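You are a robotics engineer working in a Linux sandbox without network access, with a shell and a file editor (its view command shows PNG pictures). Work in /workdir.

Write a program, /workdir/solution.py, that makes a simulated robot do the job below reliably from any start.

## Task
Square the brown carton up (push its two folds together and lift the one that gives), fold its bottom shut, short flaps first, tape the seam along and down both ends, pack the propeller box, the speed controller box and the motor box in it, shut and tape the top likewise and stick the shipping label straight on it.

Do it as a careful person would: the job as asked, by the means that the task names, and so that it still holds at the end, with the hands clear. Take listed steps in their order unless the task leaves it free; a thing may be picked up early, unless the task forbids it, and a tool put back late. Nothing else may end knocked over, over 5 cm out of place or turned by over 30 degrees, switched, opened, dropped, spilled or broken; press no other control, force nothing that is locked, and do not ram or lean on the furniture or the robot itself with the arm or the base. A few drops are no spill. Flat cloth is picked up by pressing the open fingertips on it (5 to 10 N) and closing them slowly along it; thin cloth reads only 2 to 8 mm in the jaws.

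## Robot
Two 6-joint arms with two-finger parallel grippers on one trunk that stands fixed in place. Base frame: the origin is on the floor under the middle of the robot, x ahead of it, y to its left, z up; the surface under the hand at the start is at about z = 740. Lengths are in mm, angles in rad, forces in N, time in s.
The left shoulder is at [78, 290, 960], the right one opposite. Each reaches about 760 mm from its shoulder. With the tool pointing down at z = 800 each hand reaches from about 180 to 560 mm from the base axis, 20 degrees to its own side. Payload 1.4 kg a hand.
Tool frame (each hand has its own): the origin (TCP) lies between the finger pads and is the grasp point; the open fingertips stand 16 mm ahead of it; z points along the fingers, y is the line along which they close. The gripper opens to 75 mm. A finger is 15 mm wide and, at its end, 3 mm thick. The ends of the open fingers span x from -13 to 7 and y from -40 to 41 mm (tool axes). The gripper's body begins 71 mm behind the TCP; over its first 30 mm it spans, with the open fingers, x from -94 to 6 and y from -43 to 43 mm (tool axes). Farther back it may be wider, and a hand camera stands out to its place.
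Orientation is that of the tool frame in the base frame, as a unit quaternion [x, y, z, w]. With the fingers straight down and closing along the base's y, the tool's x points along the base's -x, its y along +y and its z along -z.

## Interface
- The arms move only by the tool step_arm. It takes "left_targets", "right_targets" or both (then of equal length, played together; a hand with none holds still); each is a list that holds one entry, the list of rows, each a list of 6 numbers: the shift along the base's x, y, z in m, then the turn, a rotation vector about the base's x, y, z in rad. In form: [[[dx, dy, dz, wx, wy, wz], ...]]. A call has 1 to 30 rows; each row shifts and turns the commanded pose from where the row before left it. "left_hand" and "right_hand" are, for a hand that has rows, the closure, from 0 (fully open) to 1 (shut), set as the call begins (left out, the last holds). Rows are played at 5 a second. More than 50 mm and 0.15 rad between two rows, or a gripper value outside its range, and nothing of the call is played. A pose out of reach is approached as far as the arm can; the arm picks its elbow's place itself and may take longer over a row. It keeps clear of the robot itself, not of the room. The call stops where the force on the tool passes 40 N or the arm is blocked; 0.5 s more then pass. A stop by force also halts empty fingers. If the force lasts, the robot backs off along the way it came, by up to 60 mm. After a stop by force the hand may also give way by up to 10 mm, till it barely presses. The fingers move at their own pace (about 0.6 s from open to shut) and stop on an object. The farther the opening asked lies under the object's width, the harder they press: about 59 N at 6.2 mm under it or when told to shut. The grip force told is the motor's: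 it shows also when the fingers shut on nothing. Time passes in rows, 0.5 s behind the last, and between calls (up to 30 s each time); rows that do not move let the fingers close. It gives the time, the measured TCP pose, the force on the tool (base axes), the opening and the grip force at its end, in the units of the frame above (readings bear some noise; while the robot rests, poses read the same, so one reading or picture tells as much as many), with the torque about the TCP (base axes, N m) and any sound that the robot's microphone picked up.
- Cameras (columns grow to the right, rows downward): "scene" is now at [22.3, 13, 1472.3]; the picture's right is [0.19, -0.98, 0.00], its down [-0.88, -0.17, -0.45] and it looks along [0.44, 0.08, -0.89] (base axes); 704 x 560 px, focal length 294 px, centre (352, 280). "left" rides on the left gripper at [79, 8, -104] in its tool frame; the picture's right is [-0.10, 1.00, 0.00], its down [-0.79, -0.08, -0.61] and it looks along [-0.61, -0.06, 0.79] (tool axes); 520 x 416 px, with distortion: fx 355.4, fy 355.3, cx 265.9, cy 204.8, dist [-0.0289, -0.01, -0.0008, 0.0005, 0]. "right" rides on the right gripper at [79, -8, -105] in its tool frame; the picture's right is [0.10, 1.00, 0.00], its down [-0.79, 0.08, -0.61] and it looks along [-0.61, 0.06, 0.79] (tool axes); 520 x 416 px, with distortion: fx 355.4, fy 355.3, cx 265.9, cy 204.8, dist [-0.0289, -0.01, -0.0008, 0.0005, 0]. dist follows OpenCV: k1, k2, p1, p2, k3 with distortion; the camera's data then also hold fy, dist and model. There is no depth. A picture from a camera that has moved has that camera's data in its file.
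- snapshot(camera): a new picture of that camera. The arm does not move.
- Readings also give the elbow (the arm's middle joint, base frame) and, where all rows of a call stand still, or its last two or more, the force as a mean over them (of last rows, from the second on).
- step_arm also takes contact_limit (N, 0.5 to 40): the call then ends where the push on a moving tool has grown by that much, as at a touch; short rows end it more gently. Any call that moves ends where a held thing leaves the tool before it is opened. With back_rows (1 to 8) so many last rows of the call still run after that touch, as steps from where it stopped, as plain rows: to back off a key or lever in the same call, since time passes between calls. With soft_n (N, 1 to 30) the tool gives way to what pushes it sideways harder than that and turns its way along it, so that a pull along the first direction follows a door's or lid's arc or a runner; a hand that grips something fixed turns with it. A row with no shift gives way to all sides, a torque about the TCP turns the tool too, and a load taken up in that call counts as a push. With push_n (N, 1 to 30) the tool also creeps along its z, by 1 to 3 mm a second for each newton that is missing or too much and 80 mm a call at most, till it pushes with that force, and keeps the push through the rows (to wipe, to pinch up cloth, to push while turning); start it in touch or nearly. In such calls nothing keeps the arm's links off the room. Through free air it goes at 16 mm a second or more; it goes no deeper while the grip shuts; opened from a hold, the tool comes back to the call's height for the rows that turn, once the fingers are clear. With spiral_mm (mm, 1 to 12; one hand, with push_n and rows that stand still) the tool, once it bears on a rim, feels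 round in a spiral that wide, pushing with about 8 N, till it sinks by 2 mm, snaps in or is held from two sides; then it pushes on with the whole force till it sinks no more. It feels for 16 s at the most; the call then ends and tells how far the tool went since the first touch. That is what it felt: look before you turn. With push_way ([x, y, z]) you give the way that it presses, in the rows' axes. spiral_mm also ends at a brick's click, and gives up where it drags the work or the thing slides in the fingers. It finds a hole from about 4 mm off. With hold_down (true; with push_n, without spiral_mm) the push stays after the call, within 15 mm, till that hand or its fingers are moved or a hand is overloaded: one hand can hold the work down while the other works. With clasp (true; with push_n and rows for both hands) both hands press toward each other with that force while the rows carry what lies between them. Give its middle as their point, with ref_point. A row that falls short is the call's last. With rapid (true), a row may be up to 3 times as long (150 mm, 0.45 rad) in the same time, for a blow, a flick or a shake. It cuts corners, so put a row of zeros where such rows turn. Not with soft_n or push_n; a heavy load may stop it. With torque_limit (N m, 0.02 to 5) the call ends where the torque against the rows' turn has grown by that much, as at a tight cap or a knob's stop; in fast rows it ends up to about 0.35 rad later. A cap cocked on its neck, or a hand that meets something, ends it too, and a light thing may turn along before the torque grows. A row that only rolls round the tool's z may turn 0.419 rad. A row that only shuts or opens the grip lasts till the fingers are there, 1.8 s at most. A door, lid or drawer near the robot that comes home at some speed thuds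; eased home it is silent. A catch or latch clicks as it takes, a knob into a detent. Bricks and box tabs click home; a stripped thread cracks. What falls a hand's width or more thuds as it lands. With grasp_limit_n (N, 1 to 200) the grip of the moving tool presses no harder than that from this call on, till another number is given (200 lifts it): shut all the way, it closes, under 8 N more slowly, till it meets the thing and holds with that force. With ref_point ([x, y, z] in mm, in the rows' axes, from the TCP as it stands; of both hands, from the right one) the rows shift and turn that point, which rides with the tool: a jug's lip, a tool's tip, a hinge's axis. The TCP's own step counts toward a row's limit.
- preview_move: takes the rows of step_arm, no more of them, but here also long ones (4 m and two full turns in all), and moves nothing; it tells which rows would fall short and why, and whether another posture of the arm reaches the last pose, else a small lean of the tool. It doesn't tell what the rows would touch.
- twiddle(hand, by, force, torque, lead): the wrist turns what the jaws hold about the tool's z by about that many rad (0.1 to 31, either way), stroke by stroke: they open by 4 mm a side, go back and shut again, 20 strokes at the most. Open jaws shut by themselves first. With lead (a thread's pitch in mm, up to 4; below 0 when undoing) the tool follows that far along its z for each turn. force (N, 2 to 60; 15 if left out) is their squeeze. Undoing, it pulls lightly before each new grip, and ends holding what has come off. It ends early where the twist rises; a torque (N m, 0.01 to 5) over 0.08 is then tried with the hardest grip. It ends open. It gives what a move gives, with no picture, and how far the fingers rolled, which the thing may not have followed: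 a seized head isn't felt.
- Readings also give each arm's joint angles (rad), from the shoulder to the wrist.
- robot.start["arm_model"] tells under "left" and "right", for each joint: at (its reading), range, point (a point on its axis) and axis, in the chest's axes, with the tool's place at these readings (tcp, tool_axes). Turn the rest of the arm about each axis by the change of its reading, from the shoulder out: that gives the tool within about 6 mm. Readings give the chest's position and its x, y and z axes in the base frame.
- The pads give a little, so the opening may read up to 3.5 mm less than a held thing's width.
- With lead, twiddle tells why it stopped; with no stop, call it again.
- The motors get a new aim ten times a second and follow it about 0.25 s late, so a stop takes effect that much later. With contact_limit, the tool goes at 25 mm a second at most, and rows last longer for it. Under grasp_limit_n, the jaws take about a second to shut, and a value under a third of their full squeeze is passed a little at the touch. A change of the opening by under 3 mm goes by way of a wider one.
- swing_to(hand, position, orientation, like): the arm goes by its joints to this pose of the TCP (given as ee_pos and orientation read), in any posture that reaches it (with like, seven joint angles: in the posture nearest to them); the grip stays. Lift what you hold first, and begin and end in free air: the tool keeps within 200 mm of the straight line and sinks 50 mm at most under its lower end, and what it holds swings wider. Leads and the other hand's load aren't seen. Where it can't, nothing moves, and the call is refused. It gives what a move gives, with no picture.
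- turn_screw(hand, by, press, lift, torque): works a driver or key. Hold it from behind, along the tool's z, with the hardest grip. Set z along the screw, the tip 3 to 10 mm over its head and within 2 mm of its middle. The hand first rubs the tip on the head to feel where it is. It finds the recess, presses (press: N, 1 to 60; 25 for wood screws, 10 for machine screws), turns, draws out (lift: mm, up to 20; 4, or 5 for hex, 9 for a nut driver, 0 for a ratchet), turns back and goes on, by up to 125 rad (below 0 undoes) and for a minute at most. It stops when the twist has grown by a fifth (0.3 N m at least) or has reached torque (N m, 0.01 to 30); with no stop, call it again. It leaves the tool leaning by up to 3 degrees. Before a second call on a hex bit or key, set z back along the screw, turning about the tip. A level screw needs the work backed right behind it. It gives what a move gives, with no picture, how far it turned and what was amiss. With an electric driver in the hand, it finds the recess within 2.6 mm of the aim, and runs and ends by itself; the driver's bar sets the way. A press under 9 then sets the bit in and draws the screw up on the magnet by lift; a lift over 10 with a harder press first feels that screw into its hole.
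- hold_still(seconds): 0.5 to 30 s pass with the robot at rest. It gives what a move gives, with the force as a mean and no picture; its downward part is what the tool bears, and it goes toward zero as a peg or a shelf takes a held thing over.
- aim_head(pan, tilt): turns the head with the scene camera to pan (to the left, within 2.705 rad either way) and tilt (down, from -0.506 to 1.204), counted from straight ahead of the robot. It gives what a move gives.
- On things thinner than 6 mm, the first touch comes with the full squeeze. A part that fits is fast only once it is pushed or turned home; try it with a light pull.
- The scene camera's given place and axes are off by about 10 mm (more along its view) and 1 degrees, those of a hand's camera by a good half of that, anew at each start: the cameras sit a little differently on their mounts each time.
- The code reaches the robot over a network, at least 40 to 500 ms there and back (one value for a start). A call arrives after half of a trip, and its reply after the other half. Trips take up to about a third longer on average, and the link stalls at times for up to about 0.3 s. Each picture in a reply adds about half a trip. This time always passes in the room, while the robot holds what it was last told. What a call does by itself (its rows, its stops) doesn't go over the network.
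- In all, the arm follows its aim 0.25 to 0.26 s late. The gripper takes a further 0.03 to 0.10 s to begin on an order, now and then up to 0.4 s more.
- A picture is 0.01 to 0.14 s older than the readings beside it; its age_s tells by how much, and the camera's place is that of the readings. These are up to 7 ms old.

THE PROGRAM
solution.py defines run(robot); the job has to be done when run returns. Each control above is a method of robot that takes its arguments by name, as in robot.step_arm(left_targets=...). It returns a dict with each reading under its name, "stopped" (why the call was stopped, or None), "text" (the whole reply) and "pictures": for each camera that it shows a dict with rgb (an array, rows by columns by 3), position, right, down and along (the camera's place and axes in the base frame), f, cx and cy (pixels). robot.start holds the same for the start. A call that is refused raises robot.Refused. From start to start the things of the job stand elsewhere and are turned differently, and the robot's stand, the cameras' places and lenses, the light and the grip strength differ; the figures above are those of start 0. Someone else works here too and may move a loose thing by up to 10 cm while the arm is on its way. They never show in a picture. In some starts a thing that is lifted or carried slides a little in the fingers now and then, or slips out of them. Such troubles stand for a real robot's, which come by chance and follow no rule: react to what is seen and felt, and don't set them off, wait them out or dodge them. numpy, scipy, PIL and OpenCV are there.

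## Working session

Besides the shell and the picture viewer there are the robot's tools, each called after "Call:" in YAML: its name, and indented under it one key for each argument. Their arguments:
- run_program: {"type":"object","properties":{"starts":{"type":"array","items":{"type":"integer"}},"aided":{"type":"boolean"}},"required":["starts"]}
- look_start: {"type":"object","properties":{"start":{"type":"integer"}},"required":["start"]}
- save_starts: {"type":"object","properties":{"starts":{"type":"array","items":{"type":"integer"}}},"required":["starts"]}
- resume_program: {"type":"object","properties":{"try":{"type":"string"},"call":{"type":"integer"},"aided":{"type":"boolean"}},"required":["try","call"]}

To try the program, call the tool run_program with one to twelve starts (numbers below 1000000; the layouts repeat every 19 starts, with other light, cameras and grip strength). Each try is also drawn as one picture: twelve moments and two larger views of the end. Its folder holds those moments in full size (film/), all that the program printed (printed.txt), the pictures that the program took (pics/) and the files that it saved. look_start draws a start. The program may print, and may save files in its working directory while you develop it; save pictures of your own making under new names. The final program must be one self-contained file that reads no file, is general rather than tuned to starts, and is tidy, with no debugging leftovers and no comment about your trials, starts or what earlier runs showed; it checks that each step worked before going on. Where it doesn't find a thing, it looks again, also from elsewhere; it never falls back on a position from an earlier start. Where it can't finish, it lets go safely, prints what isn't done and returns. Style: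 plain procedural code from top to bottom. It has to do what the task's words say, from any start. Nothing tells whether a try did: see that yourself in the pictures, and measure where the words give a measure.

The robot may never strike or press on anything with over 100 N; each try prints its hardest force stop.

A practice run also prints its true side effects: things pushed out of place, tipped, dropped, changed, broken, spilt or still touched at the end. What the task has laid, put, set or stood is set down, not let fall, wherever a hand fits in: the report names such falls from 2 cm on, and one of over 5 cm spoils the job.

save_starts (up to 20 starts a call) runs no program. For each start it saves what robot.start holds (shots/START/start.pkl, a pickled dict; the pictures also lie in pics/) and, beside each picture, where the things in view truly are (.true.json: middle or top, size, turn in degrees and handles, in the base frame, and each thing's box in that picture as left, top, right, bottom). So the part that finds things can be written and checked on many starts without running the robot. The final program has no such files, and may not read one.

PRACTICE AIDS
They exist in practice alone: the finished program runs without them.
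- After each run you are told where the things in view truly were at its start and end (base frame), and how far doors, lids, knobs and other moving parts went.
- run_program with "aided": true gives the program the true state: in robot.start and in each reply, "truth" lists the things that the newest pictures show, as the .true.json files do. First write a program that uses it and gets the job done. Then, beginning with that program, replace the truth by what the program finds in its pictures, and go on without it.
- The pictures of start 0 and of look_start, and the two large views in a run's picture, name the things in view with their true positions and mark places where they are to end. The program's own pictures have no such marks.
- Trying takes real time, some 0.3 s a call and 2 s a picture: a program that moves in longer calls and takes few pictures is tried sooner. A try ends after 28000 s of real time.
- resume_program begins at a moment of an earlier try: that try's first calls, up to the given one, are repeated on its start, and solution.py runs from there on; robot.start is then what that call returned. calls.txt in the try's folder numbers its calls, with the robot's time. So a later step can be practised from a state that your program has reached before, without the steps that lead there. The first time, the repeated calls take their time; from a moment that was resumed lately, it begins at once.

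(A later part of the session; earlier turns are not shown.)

```bash
cd /workdir && cat src/d_motion.py src/e_vision.py
```

```text
# ------------------------------------------------------------------ moving

def readings(hand):
    angles = np.array(world.reply[hand + '_joint angles'], float)[[0, 1, 3, 4, 5, 6]]
    return angles - BACKLASH * world.arms[hand].drift


def opening(hand):
    return world.reply[hand + '_width']


def measured(hand):
    """The hand's last goal, moved to where the hand has really got to."""
    goal = world.arms[hand].goal
    p, R = tool_pose(hand, readings(hand), goal)
    return goal._replace(p=p + R @ goal.point, R=R)


def adopt(hand):
    """Start afresh from where the hand is, as the robot does after a stop."""
    arm = world.arms[hand]
    arm.drift, arm.trim = np.zeros(6), np.zeros(6)
    arm.sent = arm.wanted = readings(hand)
    arm.goal = arm.goal._replace(force=ZERO)
    arm.goal = measured(hand)


def spheres_now(hand):
    return arm_spheres(hand, readings(hand), opening(hand), world.arms[hand].goal.cargo)


def motor_aims(hand, path, goal):
    """Aims for the soft joints that make up for their friction, the cargo and the wanted push."""
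    arm = world.arms[hand]
    aims = path + arm.trim + outer_torques(chain(hand, path), goal) / STIFFNESS
    for aim, q in zip(aims, path):
        arm.drift = np.clip(arm.drift + (q - arm.wanted) / (0.25 * DEG), -1, 1)
        arm.wanted = q
        aim += FRICTION[hand] * arm.drift
    return np.clip(aims, LOWEST + 0.01, HIGHEST - 0.01)


def resample(path, counts):
    """Divide each step of a path into so many parts."""
    return np.vstack([path[:1]] + [np.linspace(a, b, n + 1)[1:]
                                   for a, b, n in zip(path, path[1:], counts)])


def rows_of(hand, path):
    p, R = chain(hand, path)[:2]
    return np.c_[np.diff(p, axis=0) / 1000, rotvec(R[1:] @ inverse(R[:-1]))]


def rows_needed(hand, path, step, turn):
    rows = rows_of(hand, path)
    return np.maximum(norm(rows[:, :3], axis=1) * 1000 / step, norm(rows[:, 3:], axis=1) / turn)


def play(paths, goals, rest):
    """Run the arms together through joints and forces (n, 9), to end at their goals."""
    count = max(len(path) for path in paths.values()) + rest
    aims, grips = {}, {}
    for hand, path in paths.items():
        arm = world.arms[hand]
        path = path[np.minimum(np.arange(count), len(path) - 1)]
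        pushing = goals[hand]._replace(force=path[:, 6:])
        aims[hand] = np.vstack([arm.sent, motor_aims(hand, path[:, :6], pushing)])
        if goals[hand].jaws != arm.goal.jaws:
            grips[hand + '_hand'] = float(np.clip(1 - goals[hand].jaws / 75, 0, 1))
        arm.goal = goals[hand]
    parts = np.max([rows_needed(hand, aims[hand], 45, 0.135) for hand in aims], 0).astype(int) + 1
    aims = {hand: resample(aims[hand], parts) for hand in aims}
    for first in range(0, parts.sum(), 30):
        targets = {}
        for hand, path in aims.items():
            targets[hand + '_targets'] = [rows_of(hand, path[first:first + 31]).tolist()]
            world.arms[hand].sent = path[first:first + 31][-1]
        world.reply = world.robot.step_arm(**targets, **grips)
        world.heard += (world.reply.get('heard') or '').split(', ')
        grips = {}
        if world.reply['stopped']:
            for hand in HANDS:
                adopt(hand)
            raise Trouble(world.reply['stopped'])
        for hand in aims:
            if any(key.startswith(hand + ' hand out of reach') for key in world.reply):
                adopt(hand)
                raise Trouble('the %s hand could not follow its way' % hand)


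def move(step=10, turn=6, rest=1, **ways):
    """Move the hands in straight lines, side by side, through a goal or a list of goals each."""
    ways = {hand: way if isinstance(way, list) else [way] for hand, way in ways.items()}
    last = {hand: world.arms[hand].goal for hand in ways}
    paths = {hand: [np.r_[world.arms[hand].wanted, last[hand].force]] for hand in ways}
    for k in range(max(len(way) for way in ways.values())):
        legs, count = {}, 1
        for hand, way in ways.items():
            a, b = last[hand], way[min(k, len(way) - 1)]
            a, w = shifted(a, a.R @ (b.point - a.point)), rotvec(b.R @ a.R.T)
            count = max(count, norm(b.p - a.p) / step, norm(w) / (turn * DEG), norm(b.force - a.force) / 2)
            legs[hand], last[hand] = (a, b, w), b
        t = np.linspace(0, 1, int(np.ceil(count)) + 1)[1:, None]
        for hand, (a, b, w) in legs.items():
            line = b._replace(p=a.p + t * (b.p - a.p), R=rotmat(t * w) @ a.R,
                              force=a.force + t * (b.force - a.force))
            q, margin = solve(hand, line)
            if margin.min() < -0.04:
                raise Trouble('the %s hand cannot reach there' % hand)
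            paths[hand] += list(np.c_[q, line.force])
    paths = {hand: np.array(path) for hand, path in paths.items()}
    swing = np.max([np.abs(np.diff(path[:, :6], axis=0)).max(1) for path in paths.values()], 0)
    parts = (swing / (1.3 * turn * DEG)).astype(int) + 1
    play({hand: resample(path, parts)[1:] for hand, path in paths.items()}, last, rest)


def settle(*hands, within=2.0):
    """Trim the aims of hands that are free until they are truly at their goals."""
    for _ in range(4):
        off = [hand for hand in hands if norm(measured(hand).p - world.arms[hand].goal.p) > within]
        if not off:
            return
        for hand in off:
            arm = world.arms[hand]
            error = arm.wanted - readings(hand)
            error *= np.abs(error) > np.array([.08, .08, .08, .15, .15, .3]) * DEG
            arm.trim = arm.trim + np.where(error * arm.drift > 0.9 * np.abs(error), 1, 0.4) * error
            arm.drift = np.where(error, np.sign(error), arm.drift)
        move(rest=2, **{hand: world.arms[hand].goal for hand in off})


def grip(hand, jaws):
    move(rest=4, **{hand: world.arms[hand].goal._replace(jaws=jaws)})


def free_way(hand, start, end, jaws, other, solids):
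    """Joints from start to end that keep clear of the boxes and of the other arm's spheres."""
    def room(q):
        spheres = arm_spheres(hand, q, jaws, world.arms[hand].goal.cargo)
        return np.minimum(clearance(spheres, solids), sphere_gap(spheres, other) - 20)

    def line(*stops):
        stops = np.array(stops)
        return resample(stops, (np.abs(np.diff(stops, axis=0)).max(1) / 0.06).astype(int) + 1)

    def is_free(path):
        need = 30
        for q, there in ((start, room_at_ends[0]), (end, room_at_ends[1])):
            need = np.minimum(need, there - 3 + 25 * np.abs(path - q).max(1))
        return (room(path) >= need).all()

    room_at_ends = room(np.array([start, end]))
    if is_free(line(start, end)):
        return line(start, end)
    random = np.random.default_rng(0)
    raised = np.array([0, -0.15, -0.15, 0.15, 0, 0])
    for spread in (0.5, 1, 1.5, 2, 3, 4):
        vias = np.array([start, end]) + spread * (raised + random.normal(0, 0.15, (120, 2, 6)))
        vias += random.uniform(0, 0.5, (120, 2, 1)) * np.array([end - start, start - end])
        vias = np.clip(vias, LOWEST + 0.1, HIGHEST - 0.1)
        paths = [line(start, *via, end) for via in vias[room(vias).min(1) > 25]]
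        for path in sorted(paths, key=len)[:40]:
            if is_free(path):
                return path
    raise Trouble('the %s arm has no free way' % hand)


def travel(rest=2, **goals):
    """Bring the hands through free air to their goals, together where that is safe."""
    solids = np.concatenate([obstacles(), TABLE_TOP])
    ends, jaws, paths = {}, {}, {}
    for hand, goal in goals.items():
        ends[hand], margin = solve(hand, goal)
        if margin < 0:
            raise Trouble('the %s hand cannot reach there' % hand)
        jaws[hand] = max(goal.jaws, opening(hand))

    def spheres(hand, q):
        return arm_spheres(hand, q, jaws[hand], goals[hand].cargo)

    def follow(paths):
        for hand, path in paths.items():
            arm = world.arms[hand]
            arm.trim = np.zeros(6)
            pace = 0.7 if arm.goal.cargo.name else 1.0
            rows = np.r_[0, np.cumsum(rows_needed(hand, path, 42 * pace, 0.125 * pace) + 1e-6)]
            t = np.linspace(0, 1, int(rows[-1]) + 3)[1:]
            eased = rows[-1] * np.interp(t, [0, t[0], 1 - t[0], 1], [0, t[0] / 2, 1 - t[0] / 2, 1])
            paths[hand] = np.array([np.interp(eased, rows, joint) for joint in path.T]).T
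        count = max(len(path) for path in paths.values())
        return {hand: path[np.minimum(np.arange(count), len(path) - 1)] for hand, path in paths.items()}

    def run(paths):
        play({hand: np.c_[path, np.zeros((len(path), 3))] for hand, path in paths.items()}, goals, rest)

    order = sorted(goals, key=lambda hand: -sphere_gap(spheres(hand, ends[hand]), spheres_now(OTHER[hand])))
    other = spheres_now(OTHER[order[0]])
    for hand in order:
        paths[hand] = free_way(hand, world.arms[hand].wanted, ends[hand], jaws[hand], other, solids)
        other = spheres(hand, ends[hand])
    paths = follow(paths)
    if len(paths) == 2:
        apart = sphere_gap(*[spheres(hand, path) for hand, path in paths.items()])
        if apart.min() < min(50, apart[0] - 3, apart[-1] - 3):
            for hand in order:
                run({hand: paths[hand]})
            return
    run(paths)


def park(**azimuths):
    """Draw the hands in to their own shoulders, turned outward, for the head to see the table."""
    goals = {}
    for hand, azimuth in (azimuths or {'left': 5, 'right': 30}).items():
        yaw, goal = -SIDE[hand] * azimuth, world.arms[hand].goal
        p = SHOULDER[hand] + Rz(yaw) @ [270, 0, 40]
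        if norm(p - goal.p) > 1:
            goals[hand] = goal._replace(p=p, R=tool(yaw, 15), point=ZERO, force=ZERO)
    if goals:
        travel(**goals)


def start_arms(robot):
    world.robot, world.reply, world.heard, world.arms = robot, robot.start, [], {}
    for hand in HANDS:
        arm = world.arms[hand] = SimpleNamespace(errors=np.zeros(24), drift=np.zeros(6))
        p, R = chain(hand, readings(hand))[:2]
        camera = robot.start['pictures'][hand]
        axes = np.array([camera[key] for key in ('right', 'down', 'along')], float).T
        arm.goal, arm.mount = Goal(p, R, jaws=75.0), (R.T @ (camera['position'] - p), R.T @ axes)
        adopt(hand)


# ------------------------------------------------------------------ seeing

# The ranges of hue, saturation and brightness; the table's brightness is 1.
COLOURS = {'card': ((25, 45), (.2, .85), (.08, 2)), 'tape': ((22, 38), (.54, 1), (.15, 2)),
           'red': ((-14, 11), (.33, 1), (.15, 2)), 'orange': ((11, 26), (.28, 1), (.2, 2)),
           'green': ((120, 170), (.22, 1), (.12, 2)), 'blue': ((198, 235), (.28, 1), (.27, 2)),
           'slate': ((180, 260), (.06, .36), (.08, .6)), 'dark': ((-60, 300), (0, .4), (0, .4)),
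           'light': ((-60, 300), (0, .16), (.45, 3))}
HEAD_ERRORS = np.r_[8, 8, 12, [DEG] * 3]


def place_view(view, errors):
    """Give a view its camera's true position and axes, from the errors of its arm or head."""
    if view.camera == 'scene':
        view.p, view.R = view.read_p + errors[:3], view.read_R @ rotmat(errors[3:])
    else:
        p, R = true_pose(view.camera, view.q, view.load, errors)
        mount_p, mount_R = world.arms[view.camera].mount
        view.p, view.R = p + R @ (mount_p + errors[12:15]), R @ rotmat(errors[15:18]) @ mount_R
    return view


def project(view, points):
    local = (points - view.p) @ view.R
    xy = local[..., :2] / np.maximum(local[..., 2:], 20)
    k1, k2, p1, p2 = view.dist
    r2 = np.minimum((xy ** 2).sum(-1, keepdims=True), 2)
    near = np.clip(xy, -1.5, 1.5)
    skew = 2 * near * (near @ [[p2], [p1]]) + r2 * [p2, p1]
    return (xy * (1 + k1 * r2 + k2 * r2 ** 2) + skew) * view.f + view.centre


def on_plane(view, pixel, z):
    """Where the ray through a pixel meets a height, lens distortion aside."""
    ray = view.R @ np.r_[(pixel - view.centre) / view.f, 1]
    return view.p + ray * (z - view.p[2]) / min(ray[2], -0.05)


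def paint(mask, corners, value=1):
    hull = cv2.convexHull((16 * corners).astype(np.int32))
    cv2.fillConvexPoly(mask, hull, value, shift=4)


def silhouette(view, solids):
    mask = np.zeros(view.rgb.shape[:2], np.uint8)
    for solid in solids:
        paint(mask, project(view, solid))
    return mask > 0


def prepare(view):
    """Balance a view's colours on the grey table and mark what the robot hides."""
    pixels = view.rgb[::4, ::4].reshape(-1, 3).astype(float)
    grey = pixels[np.ptp(pixels, axis=1) <= 0.2 * pixels.max(1)]
    white = np.median(grey[grey.sum(1) >= np.percentile(grey.sum(1), 65)], 0)
    view.image = (view.rgb / white).astype(np.float32)
    view.hsv = cv2.cvtColor(cv2.GaussianBlur(view.image, (0, 0), 0.6), cv2.COLOR_RGB2HSV)
    view.hsv[..., 0] = (view.hsv[..., 0] + 60) % 360 - 60
    hidden = silhouette(view, FIXTURES[:1] + 8 * AHEAD if view.camera == 'scene' else []).astype(np.uint8)
    for hand, spheres in view.arms.items():
        for sphere in spheres[:17] if hand == view.camera else spheres:
            if (sphere[:3] - view.p) @ view.R[:, 2] > sphere[3] + 25:
                across = np.linalg.svd((sphere[:3] - view.p)[None])[2][1:]
                paint(hidden, project(view, sphere[:3] + disc(ZERO, sphere[3], [0])[:, :2] @ across))
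    view.hidden = hidden > 0
    return view


def take(camera):
    picture = world.robot.snapshot(camera=camera)['pictures'][camera]
    view = SimpleNamespace(
        camera=camera, rgb=picture['rgb'], read_p=np.array(picture['position'], float),
        read_R=np.array([picture[key] for key in ('right', 'down', 'along')], float).T,
        f=np.array([picture['f'], picture.get('fy', picture['f'])]),
        centre=np.array([picture['cx'], picture['cy']]), dist=picture.get('dist', np.zeros(4))[:4],
        arms={hand: spheres_now(hand) for hand in HANDS})
    if camera == 'scene':
        return prepare(place_view(view, world.head_errors))
    arm = world.arms[camera]
    R = view.read_R @ arm.mount[1].T
    view.q = inverse_chain(camera, view.read_p - R @ arm.mount[0], R)[0] - BACKLASH * arm.drift
    view.load = joint_load(camera, view.q, arm.goal)
    return prepare(place_view(view, arm.errors))


def shows(view, colour):
    low, high = np.array(COLOURS[colour]).T
    return ((view.hsv >= low) & (view.hsv <= high)).all(-1)


def evidence(view, colour, alike=(), covers=()):
    """For each pixel 1 where it has the colour, -1 where it has not, and 0 where there is doubt."""
    found = shows(view, colour)
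    doubt = np.where(found, silhouette(view, alike),
                     view.hidden | shows(view, 'dark') | silhouette(view, covers))
    if colour == 'slate':
        doubt |= view.hidden
    return np.where(doubt, 0, np.where(found, 1, -1)).astype(np.float32)


def blobs(view, marks, z, count=3):
    """The middles of the largest patches of evidence, as places at a height."""
    mask = cv2.morphologyEx((marks > 0).astype(np.uint8), cv2.MORPH_OPEN, np.ones((2, 2)))
    _, _, stats, middles = cv2.connectedComponentsWithStats(mask)
    order = 1 + np.argsort(-stats[1:, 4])
    places = [on_plane(view, middles[i], z) for i in order if stats[i, 4] > 20]
    return [p[:2] for p in places if 150 < p[0] < 850 and -950 < p[1] < 520][:count]


def scorer(view, marks, around, reach, size=220):
    """A function that sums the evidence under solids, less their holes, near some points."""
    uv = project(view, (around.reshape(-1, 1, 3) + reach * (2 * CUBE - 1) * [1, 1, 0]).reshape(-1, 3))
    low, high = np.maximum(uv.min(0), 0), np.minimum(uv.max(0), marks.shape[::-1])
    scale = size / max(*(high - low), 10)
    patch = cv2.warpAffine(cv2.GaussianBlur(marks, (0, 0), 0.8), scale * np.c_[np.eye(2), -low], (size, size))

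    def score(solids, holes=()):
        mask = np.zeros((size, size), np.uint8)
        for value, parts in ((1, solids), (0, holes)):
            for part in parts:
                paint(mask, (project(view, part) - low) * scale, value)
        return float(cv2.mean(patch, mask)[0] * cv2.countNonZero(mask)) / scale ** 2
    return score


def climb(score, x, steps, halvings=5):
    """The nearest peak of a score, by a pattern search."""
    x, steps = np.array(x, float), np.diag(np.array(steps, float))
    best = score(x)
    for _ in range(halvings):
        for _ in range(12):
            before = best
            for step in np.vstack([steps, -steps]):
                value = score(x + step)
                if value > best:
                    best, x = value, x + step
            if best == before:
                break
        steps /= 2
    return x, best


def outline(view, solids, spacing):
    """Points along the silhouette of boxes: their box, its corners' weights and outward normals."""
    index, weights, normals = [], [], []
    corners = project(view, solids)
    for i, uv in enumerate(corners):
        hull = cv2.convexHull(uv.astype(np.float32), returnPoints=False)[:, 0]
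        for a, b in zip(hull, np.roll(hull, 1)):
            run = uv[b] - uv[a]
            count = int(min(norm(run), 700) / spacing)
            t = (np.arange(count)[:, None] + 0.5) / max(count, 1)
            index += [i] * count
            weights += list((1 - t) * np.eye(8)[a] + t * np.eye(8)[b])
            normals += [unit(run[::-1] * [-1, 1])] * count
    index, weights, normals = np.array(index, int), np.reshape(weights, (-1, 8)), np.reshape(normals, (-1, 2))
    uv = project(view, (weights[:, None] @ solids[index])[:, 0])
    covered = silhouette(view, solids)
    keep = ((uv > 6) & (uv < np.array(covered.shape[::-1]) - 7)).all(1)
    for distance in (2, 3.5, 6):
        x, y = np.round((uv + distance * normals) * keep[:, None]).astype(int).T
        keep &= ~covered[y, x] & ~view.hidden[y, x]
    return index[keep], weights[keep], normals[keep], uv[keep]


def card_edges(view, solids, reach):
    """Where the card really meets a light background along the outline of the boxes."""
    index, weights, normals, uv = outline(view, solids, 4 if view.camera == 'scene' else 8)
    t = np.arange(-reach - 4, reach + 4.1, 0.5)
    at = (np.vstack([uv, [0, 0]])[:, None] + t[:, None] * np.vstack([normals, [0, 0]])[:, None]).astype(np.float32)
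    layers = np.dstack([view.image[..., 2], shows(view, 'card'), shows(view, 'light')]).astype(np.float32)
    blue, card, light = np.moveaxis(cv2.blur(cv2.remap(layers, at, None, cv2.INTER_LINEAR), (3, 1))[:-1], -1, 0)
    rise = blue[:, 9:-7] - blue[:, 7:-9]
    fits = (np.maximum(card[:, :-16], card[:, 3:-13]) > 0.6) & (light[:, 14:-2] > 0.6)
    score = rise * fits * (1 - 0.5 * np.abs(t[8:-8]) / reach)
    row, k = np.arange(len(uv)), 1 + score[:, 1:-1].argmax(1)
    a, b, c = (rise[row, k + d] for d in (-1, 0, 1))
    offset = t[8 + k] + 0.5 * np.clip(0.5 * (a - c) / np.minimum(a - 2 * b + c, -1e-6), -1, 1)
    good = score[row, k] > 0.05
    return SimpleNamespace(view=view, index=index[good], weights=weights[good], normals=normals[good],
                           uv=(uv + offset[:, None] * normals)[good], sought=len(uv))


def edge_misses(edges, solids):
    """By how many pixels the boxes' outline misses each edge point."""
    points = (edges.weights[:, None] @ solids[edges.index])[:, 0]
    return ((project(edges.view, points) - edges.uv) * edges.normals).sum(1)


def softened(misses, scale=0.7):
    """Residuals in which gross misses count for little."""
    return np.sign(misses) * scale * np.sqrt(np.log1p((misses / scale) ** 2))


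def viewpoints(hand, target, distances, room):
    """Many free poses from which the hand's camera has a target in view, and their joints."""
    random = np.random.default_rng(0)
    count = 1500
    R = (Rz(random.uniform(-180, 180, count)) @ Ry(-75 * random.uniform(0, 1, count))
         @ Rz(random.uniform(-180, 180, count)) @ DOWN)
    sight = R @ unit(np.array([-0.42, 0, 0.9]))
    p = target - sight * random.uniform(*distances, (count, 1)) - R @ world.arms[hand].mount[0]
    q, margin = inverse_chain(hand, p, R)
    good = np.flatnonzero((margin > 0.2) & (sight[:, 2] < -0.55))
    spheres = arm_spheres(hand, q[good], 75)
    good = good[(clearance(spheres, np.concatenate([obstacles(), TABLE_TOP])) > room)
                & (sphere_gap(spheres, spheres_now(OTHER[hand])) > 60)]
    return [Goal(p[i], R[i], jaws=75.0) for i in good], q[good]


def spread_views(hand, target, count):
    """Poses that view a target with the arm in postures as unlike as can be, in a short tour."""
    goals, q = viewpoints(hand, target, (290, 400), 45)
    q = q * [1.5, 1.5, 1.5, 1, 1, 0.5]
    chosen = [norm(q - q.mean(0), axis=1).argmin()]
    while len(chosen) < count:
        chosen.append(norm(q[:, None] - q[chosen], axis=2).min(1).argmax())
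    tour = [chosen.pop(0)]
    while chosen:
        tour.append(chosen.pop(np.abs(q[chosen] - q[tour[-1]])[:, 3:].sum(1).argmin()))
    return [goals[i] for i in tour]


def open_tips(view, errors):
    """Where the ends of the open fingers should lie in their own camera's picture."""
    p, R = true_pose(view.camera, view.q, view.load, errors)
    return project(view, p + grid([3.45], (39.65, -39.65), [16]) @ R.T)


def seen_tips(views):
    """Where those ends do lie: they stay dark in all of a hand's pictures."""
    bright = np.percentile([view.image.max(2) for view in views], 75, axis=0).astype(np.float32)
    tips = []
    for middle in open_tips(views[0], world.arms[views[0].camera].errors):
        dark = cv2.resize(cv2.getRectSubPix(bright, (121, 161), tuple(middle)), None, fx=4, fy=4) < 0.5
        labels = cv2.connectedComponents(dark.astype(np.uint8))[1]
        y, x = np.nonzero(labels == np.bincount(labels[-1], dark[-1]).argmax())
        top = y < y.min() + 20
        tips.append(middle + (np.array([x[top].mean(), y[top].mean()]) + 0.5) / 4 - [60.5, 80.5])
    return np.array(tips)


def fit_errors(views):
    """The errors of both arms and of the head with which all views show one and the same carton."""
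    shape = carton_slabs(world.carton._replace(place=ZERO))
    spread = np.r_[ARM_ERRORS, ARM_ERRORS, HEAD_ERRORS, 100, 100, 100]

    def assume(x):
        errors = dict(zip((*HANDS, 'scene', 'carton'), np.split(x * spread, (24, 48, 54))))
        for view in views:
            place_view(view, errors[view.camera])
        return errors, at_place(shape, world.carton.place + errors['carton'])

    def residuals(x):
        errors, solids = assume(x)
        misses = np.concatenate([edge_misses(found, solids) for found in edges])
        tips_off = np.ravel([open_tips(own[hand][0], errors[hand]) - tips[hand] for hand in HANDS])
        return np.r_[x, 0.4 * softened(misses, reach / 2), 1.2 * softened(tips_off, 2 * reach)]

    own = {hand: [view for view in views if view.camera == hand] for hand in HANDS}
    tips = {hand: seen_tips(own[hand]) for hand in HANDS}
    edges, x = [], np.zeros(57)
    for view in views:
        score = scorer(view, evidence(view, 'card'), assume(x)[1], 100)
        shift = climb(lambda d: score(at_place(shape, world.carton.place + d[:3]) + d[3] * UP),
                      np.zeros(4), (16, 16, 4, 8))[0]
        edges.append(card_edges(view, at_place(shape, world.carton.place + shift[:3]) + shift[3] * UP, 10))
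    for reach in (8, 4, 2):
        x = least_squares(residuals, x, max_nfev=8).x
        errors, solids = assume(x)
        edges = [card_edges(view, solids, reach + 1) for view in views]
    return errors, [np.abs(edge_misses(found, solids)) for found in edges]
```

```bash
cd /workdir && cat src/f_finding.py src/g_looking.py src/h_planning.py src/i_handling.py
```

```text
# ------------------------------------------------------------------ finding the things

def looks_of(name):
    """A thing's colour, its parts of that colour, its white parts, and how it may be turned."""
    if name in BOXES:
        length, width, height = BOXES[name]
        xs, ys, top = (-length / 2, length / 2), (-width / 2, width / 2), TABLE + height
        parts = [block(xs, (-0.1 * width, ys[1]), [top]), block(xs, ys, (top - height / 4, top))]
        parts += [block([x], ys, (TABLE, top)) for x in xs]
        stripe = block(xs, (-0.43 * width, -0.1 * width), [top])
        return BOX_COLOURS[name], parts, [stripe], range(-180, 180, 15)
    if name == 'tape gun':
        hub = disc((39, 9), 36, [GUN_HEIGHT + 24])
        handle = block((-152, -22), (-26.5, -6.5), (GUN_HEIGHT - 14, GUN_HEIGHT + 15))
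        return 'red', [hub, handle], [], range(-180, 180, 12)
    if name == 'label feeder':
        return 'slate', [FEEDER], [LABEL], range(-75, 76, 15)
    return 'card', DRAWINGS, [], range(-40, 41, 8)


def brown_things(without):
    """The things of the carton's colour, as boxes."""
    solids = list(carton_slabs(world.carton)) if world.carton and without != 'carton' else []
    for name, parts in (('tape gun', GUN_SOLIDS[1:] + GUN_HEIGHT * UP), ('leaflet', np.array(DRAWINGS))):
        if name in world.places and name != without:
            solids += list(at_place(parts, world.places[name]))
    return solids


def without_print(view, layer):
    size = 3 if view.camera == 'scene' else 9
    return cv2.morphologyEx(layer, cv2.MORPH_CLOSE, np.ones((size, size)))


def whiteness(view):
    """Evidence for white paper, which is brighter than the table around it."""
    level = (np.clip(view.image.max(2), 0, 2) * 127).astype(np.uint8)
    around = cv2.medianBlur(level, 61 if view.camera == 'scene' else 181) / 127
    white = without_print(view, view.image.min(2)) > 1.08 * around
    return np.where(view.hidden, 0, np.where(white, 1, -1)).astype(np.float32)


def find(view, name, near=None):
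    """Where a thing is in a view, or None if it is not seen well enough."""
    colour, parts, whites, yaws = looks_of(name)
    marks = evidence(view, colour, brown_things(name) if colour == 'card' else (),
                     carton_slabs(world.carton) if world.carton else ())
    if name in BOXES:
        marks = without_print(view, marks)
    white = whiteness(view) if whites else 0 * marks

    def laid(place):
        return [at_place(part, place) for part in parts], [at_place(part, place) for part in whites]

    def fit(starts, reach, steps):
        around = np.vstack([at_place(np.vstack(parts), place) for place in starts])
        coloured, blank = scorer(view, marks, around, reach), scorer(view, white, around, reach)

        def score(place):
            solids, holes = laid(place)
            return coloured(solids, holes) + (0.5 * blank(holes) if whites else 0)
        return [climb(score, start, steps, 4) for start in sorted(starts, key=score)[-4:]]

    anchor = parts[0].mean(0)
    fits = [] if near is None else fit([near], 60, (12, 12, 6))
    for middle in blobs(view, marks, anchor[2], 6 if name == 'leaflet' else 2):
        fits += fit([np.r_[middle - (Rz(yaw) @ anchor)[:2], yaw] for yaw in yaws], 30, (6, 6, 6))
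    if not fits:
        return None
    place, score = fit([max(fits, key=lambda found: found[1])[0]], 12, (2, 2, 1))[0]
    solids = laid(place)[0]
    area = scorer(view, np.ones_like(marks), np.vstack(solids), 12)(solids)
    world.quality = score / max(area, 1)
    enough = 0.2 if name == 'leaflet' else 0.35
    return np.r_[place[:2], wrap(place[2])] if score > max(enough * area, 30) else None


def shift_carton(view, marks, belief):
    """The carton moved, with its shape as believed, to where it best fits a view; and its score."""
    shape = carton_slabs(belief._replace(place=ZERO))
    starts = [belief.place]
    for middle in blobs(view, marks, shape[..., 2].mean(), 1):
        starts += [np.r_[middle, belief.place[2] + turn] for turn in range(-45, 46, 15)]
    patch = scorer(view, marks, np.vstack([at_place(shape, start) for start in starts]), 60, 300)

    def score(place):
        return patch(at_place(shape, place)) - 0.1 * norm(place - belief.place)
    fits = [climb(score, start, (12, 12, 6), 4) for start in (belief.place, max(starts, key=score))]
    place, best = max(fits, key=lambda found: found[1])
    return belief._replace(place=place), best


def find_carton(view, beliefs):
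    """The carton's place and shape in a view, from the shapes that it may have; or None."""
    marks = evidence(view, 'card', brown_things('carton'))
    belief = max((shift_carton(view, marks, belief) for belief in beliefs), key=lambda found: found[1])[0]
    spread = np.r_[30, 30, 15, 10 if belief.wall > 4 else 0.3, np.where(np.abs(belief.flaps - 45) < 38, 10, 2)]
    patch = scorer(view, marks, carton_slabs(belief), 40)

    def shaped(x):
        x = x * spread
        return Carton(belief.place + x[:3], belief.turns, belief.wall + x[3], belief.flaps + x[4:])

    x, score = climb(lambda x: patch(carton_slabs(shaped(x))) - 4 * x @ x, np.zeros(12),
                     [0.15] * 3 + [1] * 9, 3)
    for reach in (4, 2):
        edges = card_edges(view, carton_slabs(shaped(x)), reach)
        x = least_squares(lambda x: np.r_[x, 0.7 * softened(edge_misses(edges, carton_slabs(shaped(x))))],
                          x, max_nfev=8).x
    area = silhouette(view, carton_slabs(shaped(x))).sum()
    world.quality = score / max(area, 1), len(edges.uv), edges.sought
    return shaped(x) if score > 0.4 * area and len(edges.uv) > 15 else None


# ------------------------------------------------------------------ looking

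def lookouts(target):
    """Views of the table from the head, with the arms drawn aside, and then from the hands."""
    for left, right in ((5, 30), (12, 80), (-8, 10), (35, 55)):
        park(left=left, right=right)
        yield take('scene')
    for hand in HANDS:
        if not world.arms[hand].goal.cargo.name:
            for goal in spread_views(hand, target, 3):
                travel(rest=4, **{hand: goal})
                yield take(hand)
            park()


def seek(name):
    """Look for a thing until it is found."""
    near = world.places.get(name)
    for view in lookouts(np.r_[(400, -100) if near is None else near[:2], TABLE]):
        place = find(view, name, near)
        if place is not None:
            world.places[name] = place
            return
    raise Trouble('the %s is not to be seen' % name)


def has_moved(place, before, period=360):
    return norm(place[:2] - before[:2]) > 12 or abs(wrap(place[2] - before[2], period)) > 8


def survey():
    """Find the carton afresh, and with it the other things that are in view."""
    for view in lookouts(np.r_[world.carton.place[:2], TABLE + 60]):
        carton = find_carton(view, [world.carton] + world.maybe)
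        if carton:
            break
    else:
        raise Trouble('the carton is not to be seen')
    world.carton, world.maybe = carton, []
    for name in loose_things() + ['label feeder']:
        place = find(view, name, world.places[name])
        if place is not None and has_moved(place, world.places[name], 90):
            world.places[name] = place


def make_sure_of_carton():
    """Check, with the hands close by, that the carton is still where it was seen."""
    view = take('scene')
    carton = shift_carton(view, evidence(view, 'card', brown_things('carton')), world.carton)[0]
    if has_moved(carton.place, world.carton.place):
        world.carton = carton
        raise Trouble('the carton has moved')


def take_stock():
    """Find all the things, and learn from the flat carton how the arms and cameras are off."""
    world.reply = world.robot.aim_head(pan=-0.3, tilt=1.08)
    world.carton = None
    seek('tape gun')
    world.carton = Carton(np.array([400.0, -200.0, 0.0]), FLAT, 2.0, np.zeros(8))
    for view in lookouts(np.r_[world.carton.place[:2], TABLE]):
        carton = find_carton(view, [world.carton])
        if carton and view.camera == 'scene':
            world.carton = world.carton._replace(place=carton.place)
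            break
    else:
        raise Trouble('the carton is not to be seen')
    for name in ('leaflet', 'label feeder', *BOXES):
        seek(name)

    views = [view]
    for hand in HANDS:
        for goal in spread_views(hand, np.r_[world.carton.place[:2], TABLE], 12):
            travel(rest=4, **{hand: goal})
            views.append(take(hand))
        park()
    make_sure_of_carton()
    errors, misses = fit_errors(views)
    if np.median(np.concatenate(misses)) > 0.8:
        raise Trouble('the views of the carton do not agree')
    world.head_errors = errors['scene']
    for hand in HANDS:
        world.arms[hand].errors = errors[hand]
        adopt(hand)

    world.carton = world.carton._replace(place=world.carton.place + errors['carton'])
    for name in list(world.places):
        seek(name)
    world.gun_home = world.places['tape gun']
    corners = obstacles('leaflet')[len(FIXTURES):].reshape(-1, 3)
    world.front = max(corners[:, 0].min(), 190)


# ------------------------------------------------------------------ planning
#
# A pose is a dict with a goal for one hand or both, given about a thing's place. It may also hold
# the 'body' that the hands move, and the 'share' of the way to that place at which it is taken.
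# A job is a list of parts; each part is a dict of the styles it can be done in, with their poses.
# Ease is 1 where there is fair room for the joints and round the arms, and 0 where there is none.

CARTON_PLACES = grid(range(385, 520, 25), range(-345, 31, 25), (-20, -10, 0, 10, 20, 30, 38, 45))


def body_of(solids):
    """Boxes as a cloud of small spheres."""
    edges = solids[:, [4, 2, 1]] - solids[:, :1]
    points = (solids[:, :1] + grid(np.linspace(0, 1, 5), (0, 1), (0, 1)) @ edges).reshape(-1, 3)
    return np.c_[points, np.zeros(len(points))]


def carton_body(carton, shift=ZERO):
    return body_of(carton_slabs(carton._replace(place=ZERO)) + shift)[::2]


def stance(pose, places):
    """For each place, the ease of a pose for the arms alone, and all that it fills as spheres."""
    easy, arms, aimed = np.full(len(places), 2.0), [], []
    for hand in HANDS:
        if hand in pose:
            goal = placed(pose[hand], places)
            q, margin = solve(hand, goal)
            aims = q + outer_torques(chain(hand, q), goal) / STIFFNESS
            arms.append(arm_spheres(hand, q, goal.jaws, goal.cargo))
            aimed.append(arm_spheres(hand, aims, goal.jaws) if goal.force.any() else arms[-1])
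            easy = np.min([easy, margin / (0.12 if goal.force.any() else 0.07), (joint_margin(aims) + 0.04) / 0.12,
                           clearance(aimed[-1], FIXTURES) / 20], 0)
    if len(arms) == 2:
        easy = np.minimum(easy, np.minimum(sphere_gap(*arms), sphere_gap(*aimed)) / 20)
    if 'body' in pose:
        arms.append(np.insert(at_place(pose['body'][:, :3], places[:, None]), 3, 0, axis=-1))
    return easy, np.concatenate(arms, -2)


def on_the_way(pose, places, start):
    return places if start is None else start + pose.get('share', 1) * (places - start)


def ease(poses, places, solids, movable=(), start=None):
    """The ease of going through some poses, for each place. Movable things only lessen it."""
    easy = np.full(len(places), 2.0)
    for pose in poses:
        live = np.flatnonzero(easy > 0)
        if len(live):
            own, spheres = stance(pose, on_the_way(pose, places[live], start))
            easy[live] = np.minimum(easy[live], own)
            live, spheres = live[own > 0], spheres[own > 0]
        if len(live):
            easy[live] = np.minimum(easy[live], gaps(spheres, solids).min(-1) / 20)
            if len(movable):
                easy[live] = np.minimum(easy[live], np.maximum(gaps(spheres, movable).min(-1) / 15, 1.1))
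    return easy


def rate(job, places, start=None):
    """The ease of each part of a job on the carton, by style and place."""
    solids = obstacles('carton', *loose_things())
    movable = np.array([solid for name in loose_things() for solid in solids_of(name, world.places[name])])
    return [np.array([ease(poses, places, solids, movable, start) for poses in part.values()])
            for part in job]


def job_ease(job, places, start=None):
    return np.min([ratings.max(0) for ratings in rate(job, places, start)], 0)


def best_styles(job, place, start=None):
    """The style in which each part of a job is best done at a place, and the room that it takes."""
    styles = [list(part)[np.minimum(ratings, 1.05).argmax()]
              for part, ratings in zip(job, rate(job, place[None], start))]
    room = [stance(pose, on_the_way(pose, place[None], start))[1][0]
            for part, style in zip(job, styles) for pose in part[style]]
    return styles, np.vstack(room)


# ------------------------------------------------------------------ picking and putting

def gun_grasp(pitch, roll):
    return Goal(GUN_GRIP + (GUN_HEIGHT + 2) * UP, tool(0, pitch, 0, roll), jaws=48.0)


def box_grasp(name, yaw, pitch, ahead=0, depth=18):
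    """The open fingers astride a box, with the camera toward yaw and the tips so far ahead."""
    width, height = BOXES[name][1:]
    return Goal(Rz(yaw) @ [ahead, 0, TABLE + height - depth], tool(yaw, pitch, 0, 180), TIP,
                min(width + 20, 75.0))


def holding(name, grasp):
    """A grasp, in the thing's own frame, shut on that thing."""
    tcp = grasp.p - grasp.R @ grasp.point
    if name in BOXES:
        spheres = body_of(solids_of(name, ZERO))
        width, mass, middle = BOXES[name][1], BOX_MASS, spheres[:, :3].mean(0)
    else:
        spheres = GUN_SPHERES + [0, 0, GUN_HEIGHT, 0]
        width, mass, middle = GUN_HANDLE, GUN_MASS, GUN_MIDDLE + GUN_HEIGHT * UP
    spheres = np.c_[(spheres[:, :3] - tcp) @ grasp.R, spheres[:, 3]]
    return grasp._replace(jaws=0.0, cargo=Cargo(name, width, mass, (middle - tcp) @ grasp.R, spheres))


def box_yaws(name):
    return range(0, 360, 90 if BOXES[name][0] == BOXES[name][1] else 180)


def grasp_ease(name, hand, grasp, places):
    """The ease of taking a thing from each of some places, or of putting it there."""
    lifted = shifted(holding(name, grasp), 60 * UP, jaws=grasp.jaws)
    poses = [{hand: goal} for goal in (grasp, backed(grasp, 75), lifted)]
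    return ease(poses, places, obstacles(name)) + 0.2


def check_hold(hand):
    cargo = world.arms[hand].goal.cargo
    if abs(opening(hand) + 1.5 - cargo.width) > 4.5:
        raise Trouble('the %s is not in the hand' % cargo.name)


def pick(name, hand, grasp):
    place = world.places[name]
    goal = placed(grasp, place)
    travel(rest=3, **{hand: backed(goal, 75)})
    seen = find(take(hand), name, place)
    if seen is not None and has_moved(seen, place, 90):
        world.places[name] = seen
        raise Trouble('the %s has moved' % name)
    move(rest=2, **{hand: goal})
    settle(hand)
    if norm(measured(hand).p - goal.p) > 6:
        raise Trouble('the fingers do not get round the ' + name)
    grip(hand, 0.0)
    held = placed(holding(name, grasp), place)
    if abs(opening(hand) + 1.5 - held.cargo.width) > 4.5:
        grip(hand, grasp.jaws)
        raise Trouble('the fingers have missed the ' + name)
    del world.places[name]
    move(**{hand: [held, shifted(held, 60 * UP)]})
    check_hold(hand)


def let_go(hand, goal, jaws):
    """Lower the cargo the last bit to a goal, until it rests, and open the fingers."""
    move(rest=2, **{hand: shifted(goal, 8 * UP)})
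    settle(hand, within=3)
    check_hold(hand)
    move(step=4, **{hand: shifted(goal, force=-UP)})
    move(rest=2, **{hand: goal._replace(cargo=NOTHING)})
    grip(hand, jaws)


def put(name, hand, grasp, place):
    goal = placed(holding(name, grasp), place)
    travel(**{hand: shifted(goal, 60 * UP)})
    let_go(hand, goal, grasp.jaws)
    world.places[name] = place
    move(step=15, **{hand: backed(world.arms[hand].goal, 75)})


def spots_for(name):
    """The free places on the table that a thing could be put in."""
    if name in BOXES:
        spots = grid(range(220, 600, 35), range(-400, 300, 35), range(-180, 180, 30))
    else:
        spots = grid(range(300, 600, 25), range(-720, -400, 25), range(-30, 91, 10))
    points = at_place(body_of(solids_of(name, ZERO))[:, :3], spots[:, None])
    spheres = np.insert(points, 3, 0, axis=-1)
    low, high = points.min(1), points.max(1)
    free = (low[:, 0] > world.front) & (high[:, 1] < 310) & (low[:, 1] > min(world.gun_home[1] - 290, -750))
    return spots[free][gaps(spheres[free], obstacles(name)).min(-1) > 25]


def relocate(name, spots, worth):
    """Move a thing to one of some spots: one that is easy and worth much, and near if possible."""
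    seek(name)
    place, best = world.places[name], (0,)
    if name in BOXES:
        grasps = [box_grasp(name, yaw, pitch) for yaw in box_yaws(name) for pitch in (-30, -10, 10, 30)]
    else:
        grasps = [gun_grasp(pitch, roll) for pitch in (0, 15, 30, 45) for roll in (0, 180)]
    good = np.flatnonzero(worth > 0)
    good = good[np.argsort(norm(spots[good] - place, axis=1) / 2000 - worth[good])[:250]]
    spots, worth = spots[good], worth[good] * (1 - norm(spots[good] - place, axis=1) / 3000)
    for hand in HANDS:
        for grasp in grasps:
            first = grasp_ease(name, hand, grasp, place[None])[0]
            if first > 0.25 and len(spots):
                score = min(first, 1.5) * np.minimum(grasp_ease(name, hand, grasp, spots) - 0.25, 1) * worth
                if score.max() > best[0]:
                    best = score.max(), hand, grasp, spots[score.argmax()]
    if not best[0]:
        return False
    hand, grasp, spot = best[1:]
    pick(name, hand, grasp)
    put(name, hand, grasp, spot)
    return True


def put_aside(name, room):
    """Move a thing out of some room; the gun goes where it can be taken up for taping."""
    spots = spots_for(name)
    low = room[room[:, 2] - room[:, 3] < TABLE + 90]
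    apart = np.array([gaps(low, solids_of(name, spot)).min(initial=200) for spot in spots])
    if name in BOXES:
        return relocate(name, spots, np.clip((apart - 20) / 40, 0, 1))
    handy = np.clip(grasp_ease(name, 'right', TAPING_GRASP, spots) - 0.6, 0, 0.6)
    return relocate(name, spots, handy * np.clip((apart - 20) / 40, 0, 1) * (-spots[:, 1] - 400) / 150)


def make_room(room):
    """Put aside a thing that lies in some room, and tell whether there was one."""
    apart = {name: gaps(room, solids_of(name, world.places[name])).min() for name in loose_things()}
    blocking = [name for name in sorted(apart, key=apart.get) if apart[name] < 12]
    if blocking and not any(put_aside(name, room) for name in blocking + list(apart)):
        raise Trouble('the %s is in the way' % blocking[0])
    return bool(blocking)


def withdraw():
    """Let go of the work, set down what is held, and draw the hands back."""
    for hand in HANDS:
        adopt(hand)
        goal = world.arms[hand].goal
        if goal.cargo.name and abs(opening(hand) + 1.5 - goal.cargo.width) > 4.5:
            goal = goal._replace(cargo=NOTHING)
        if not goal.cargo.name:
            move(rest=4, **{hand: goal._replace(jaws=min(opening(hand) + 12, 75.0))})
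        goal = world.arms[hand].goal
        ways = [backed(goal, back, up) for back, up in ((50, 20), (25, 50), (0, 50), (20, 0), (0, 0))]
        move(**{hand: next(way for way in ways if solve(hand, way)[1] > 0 or way is ways[-1])})
    park()
```

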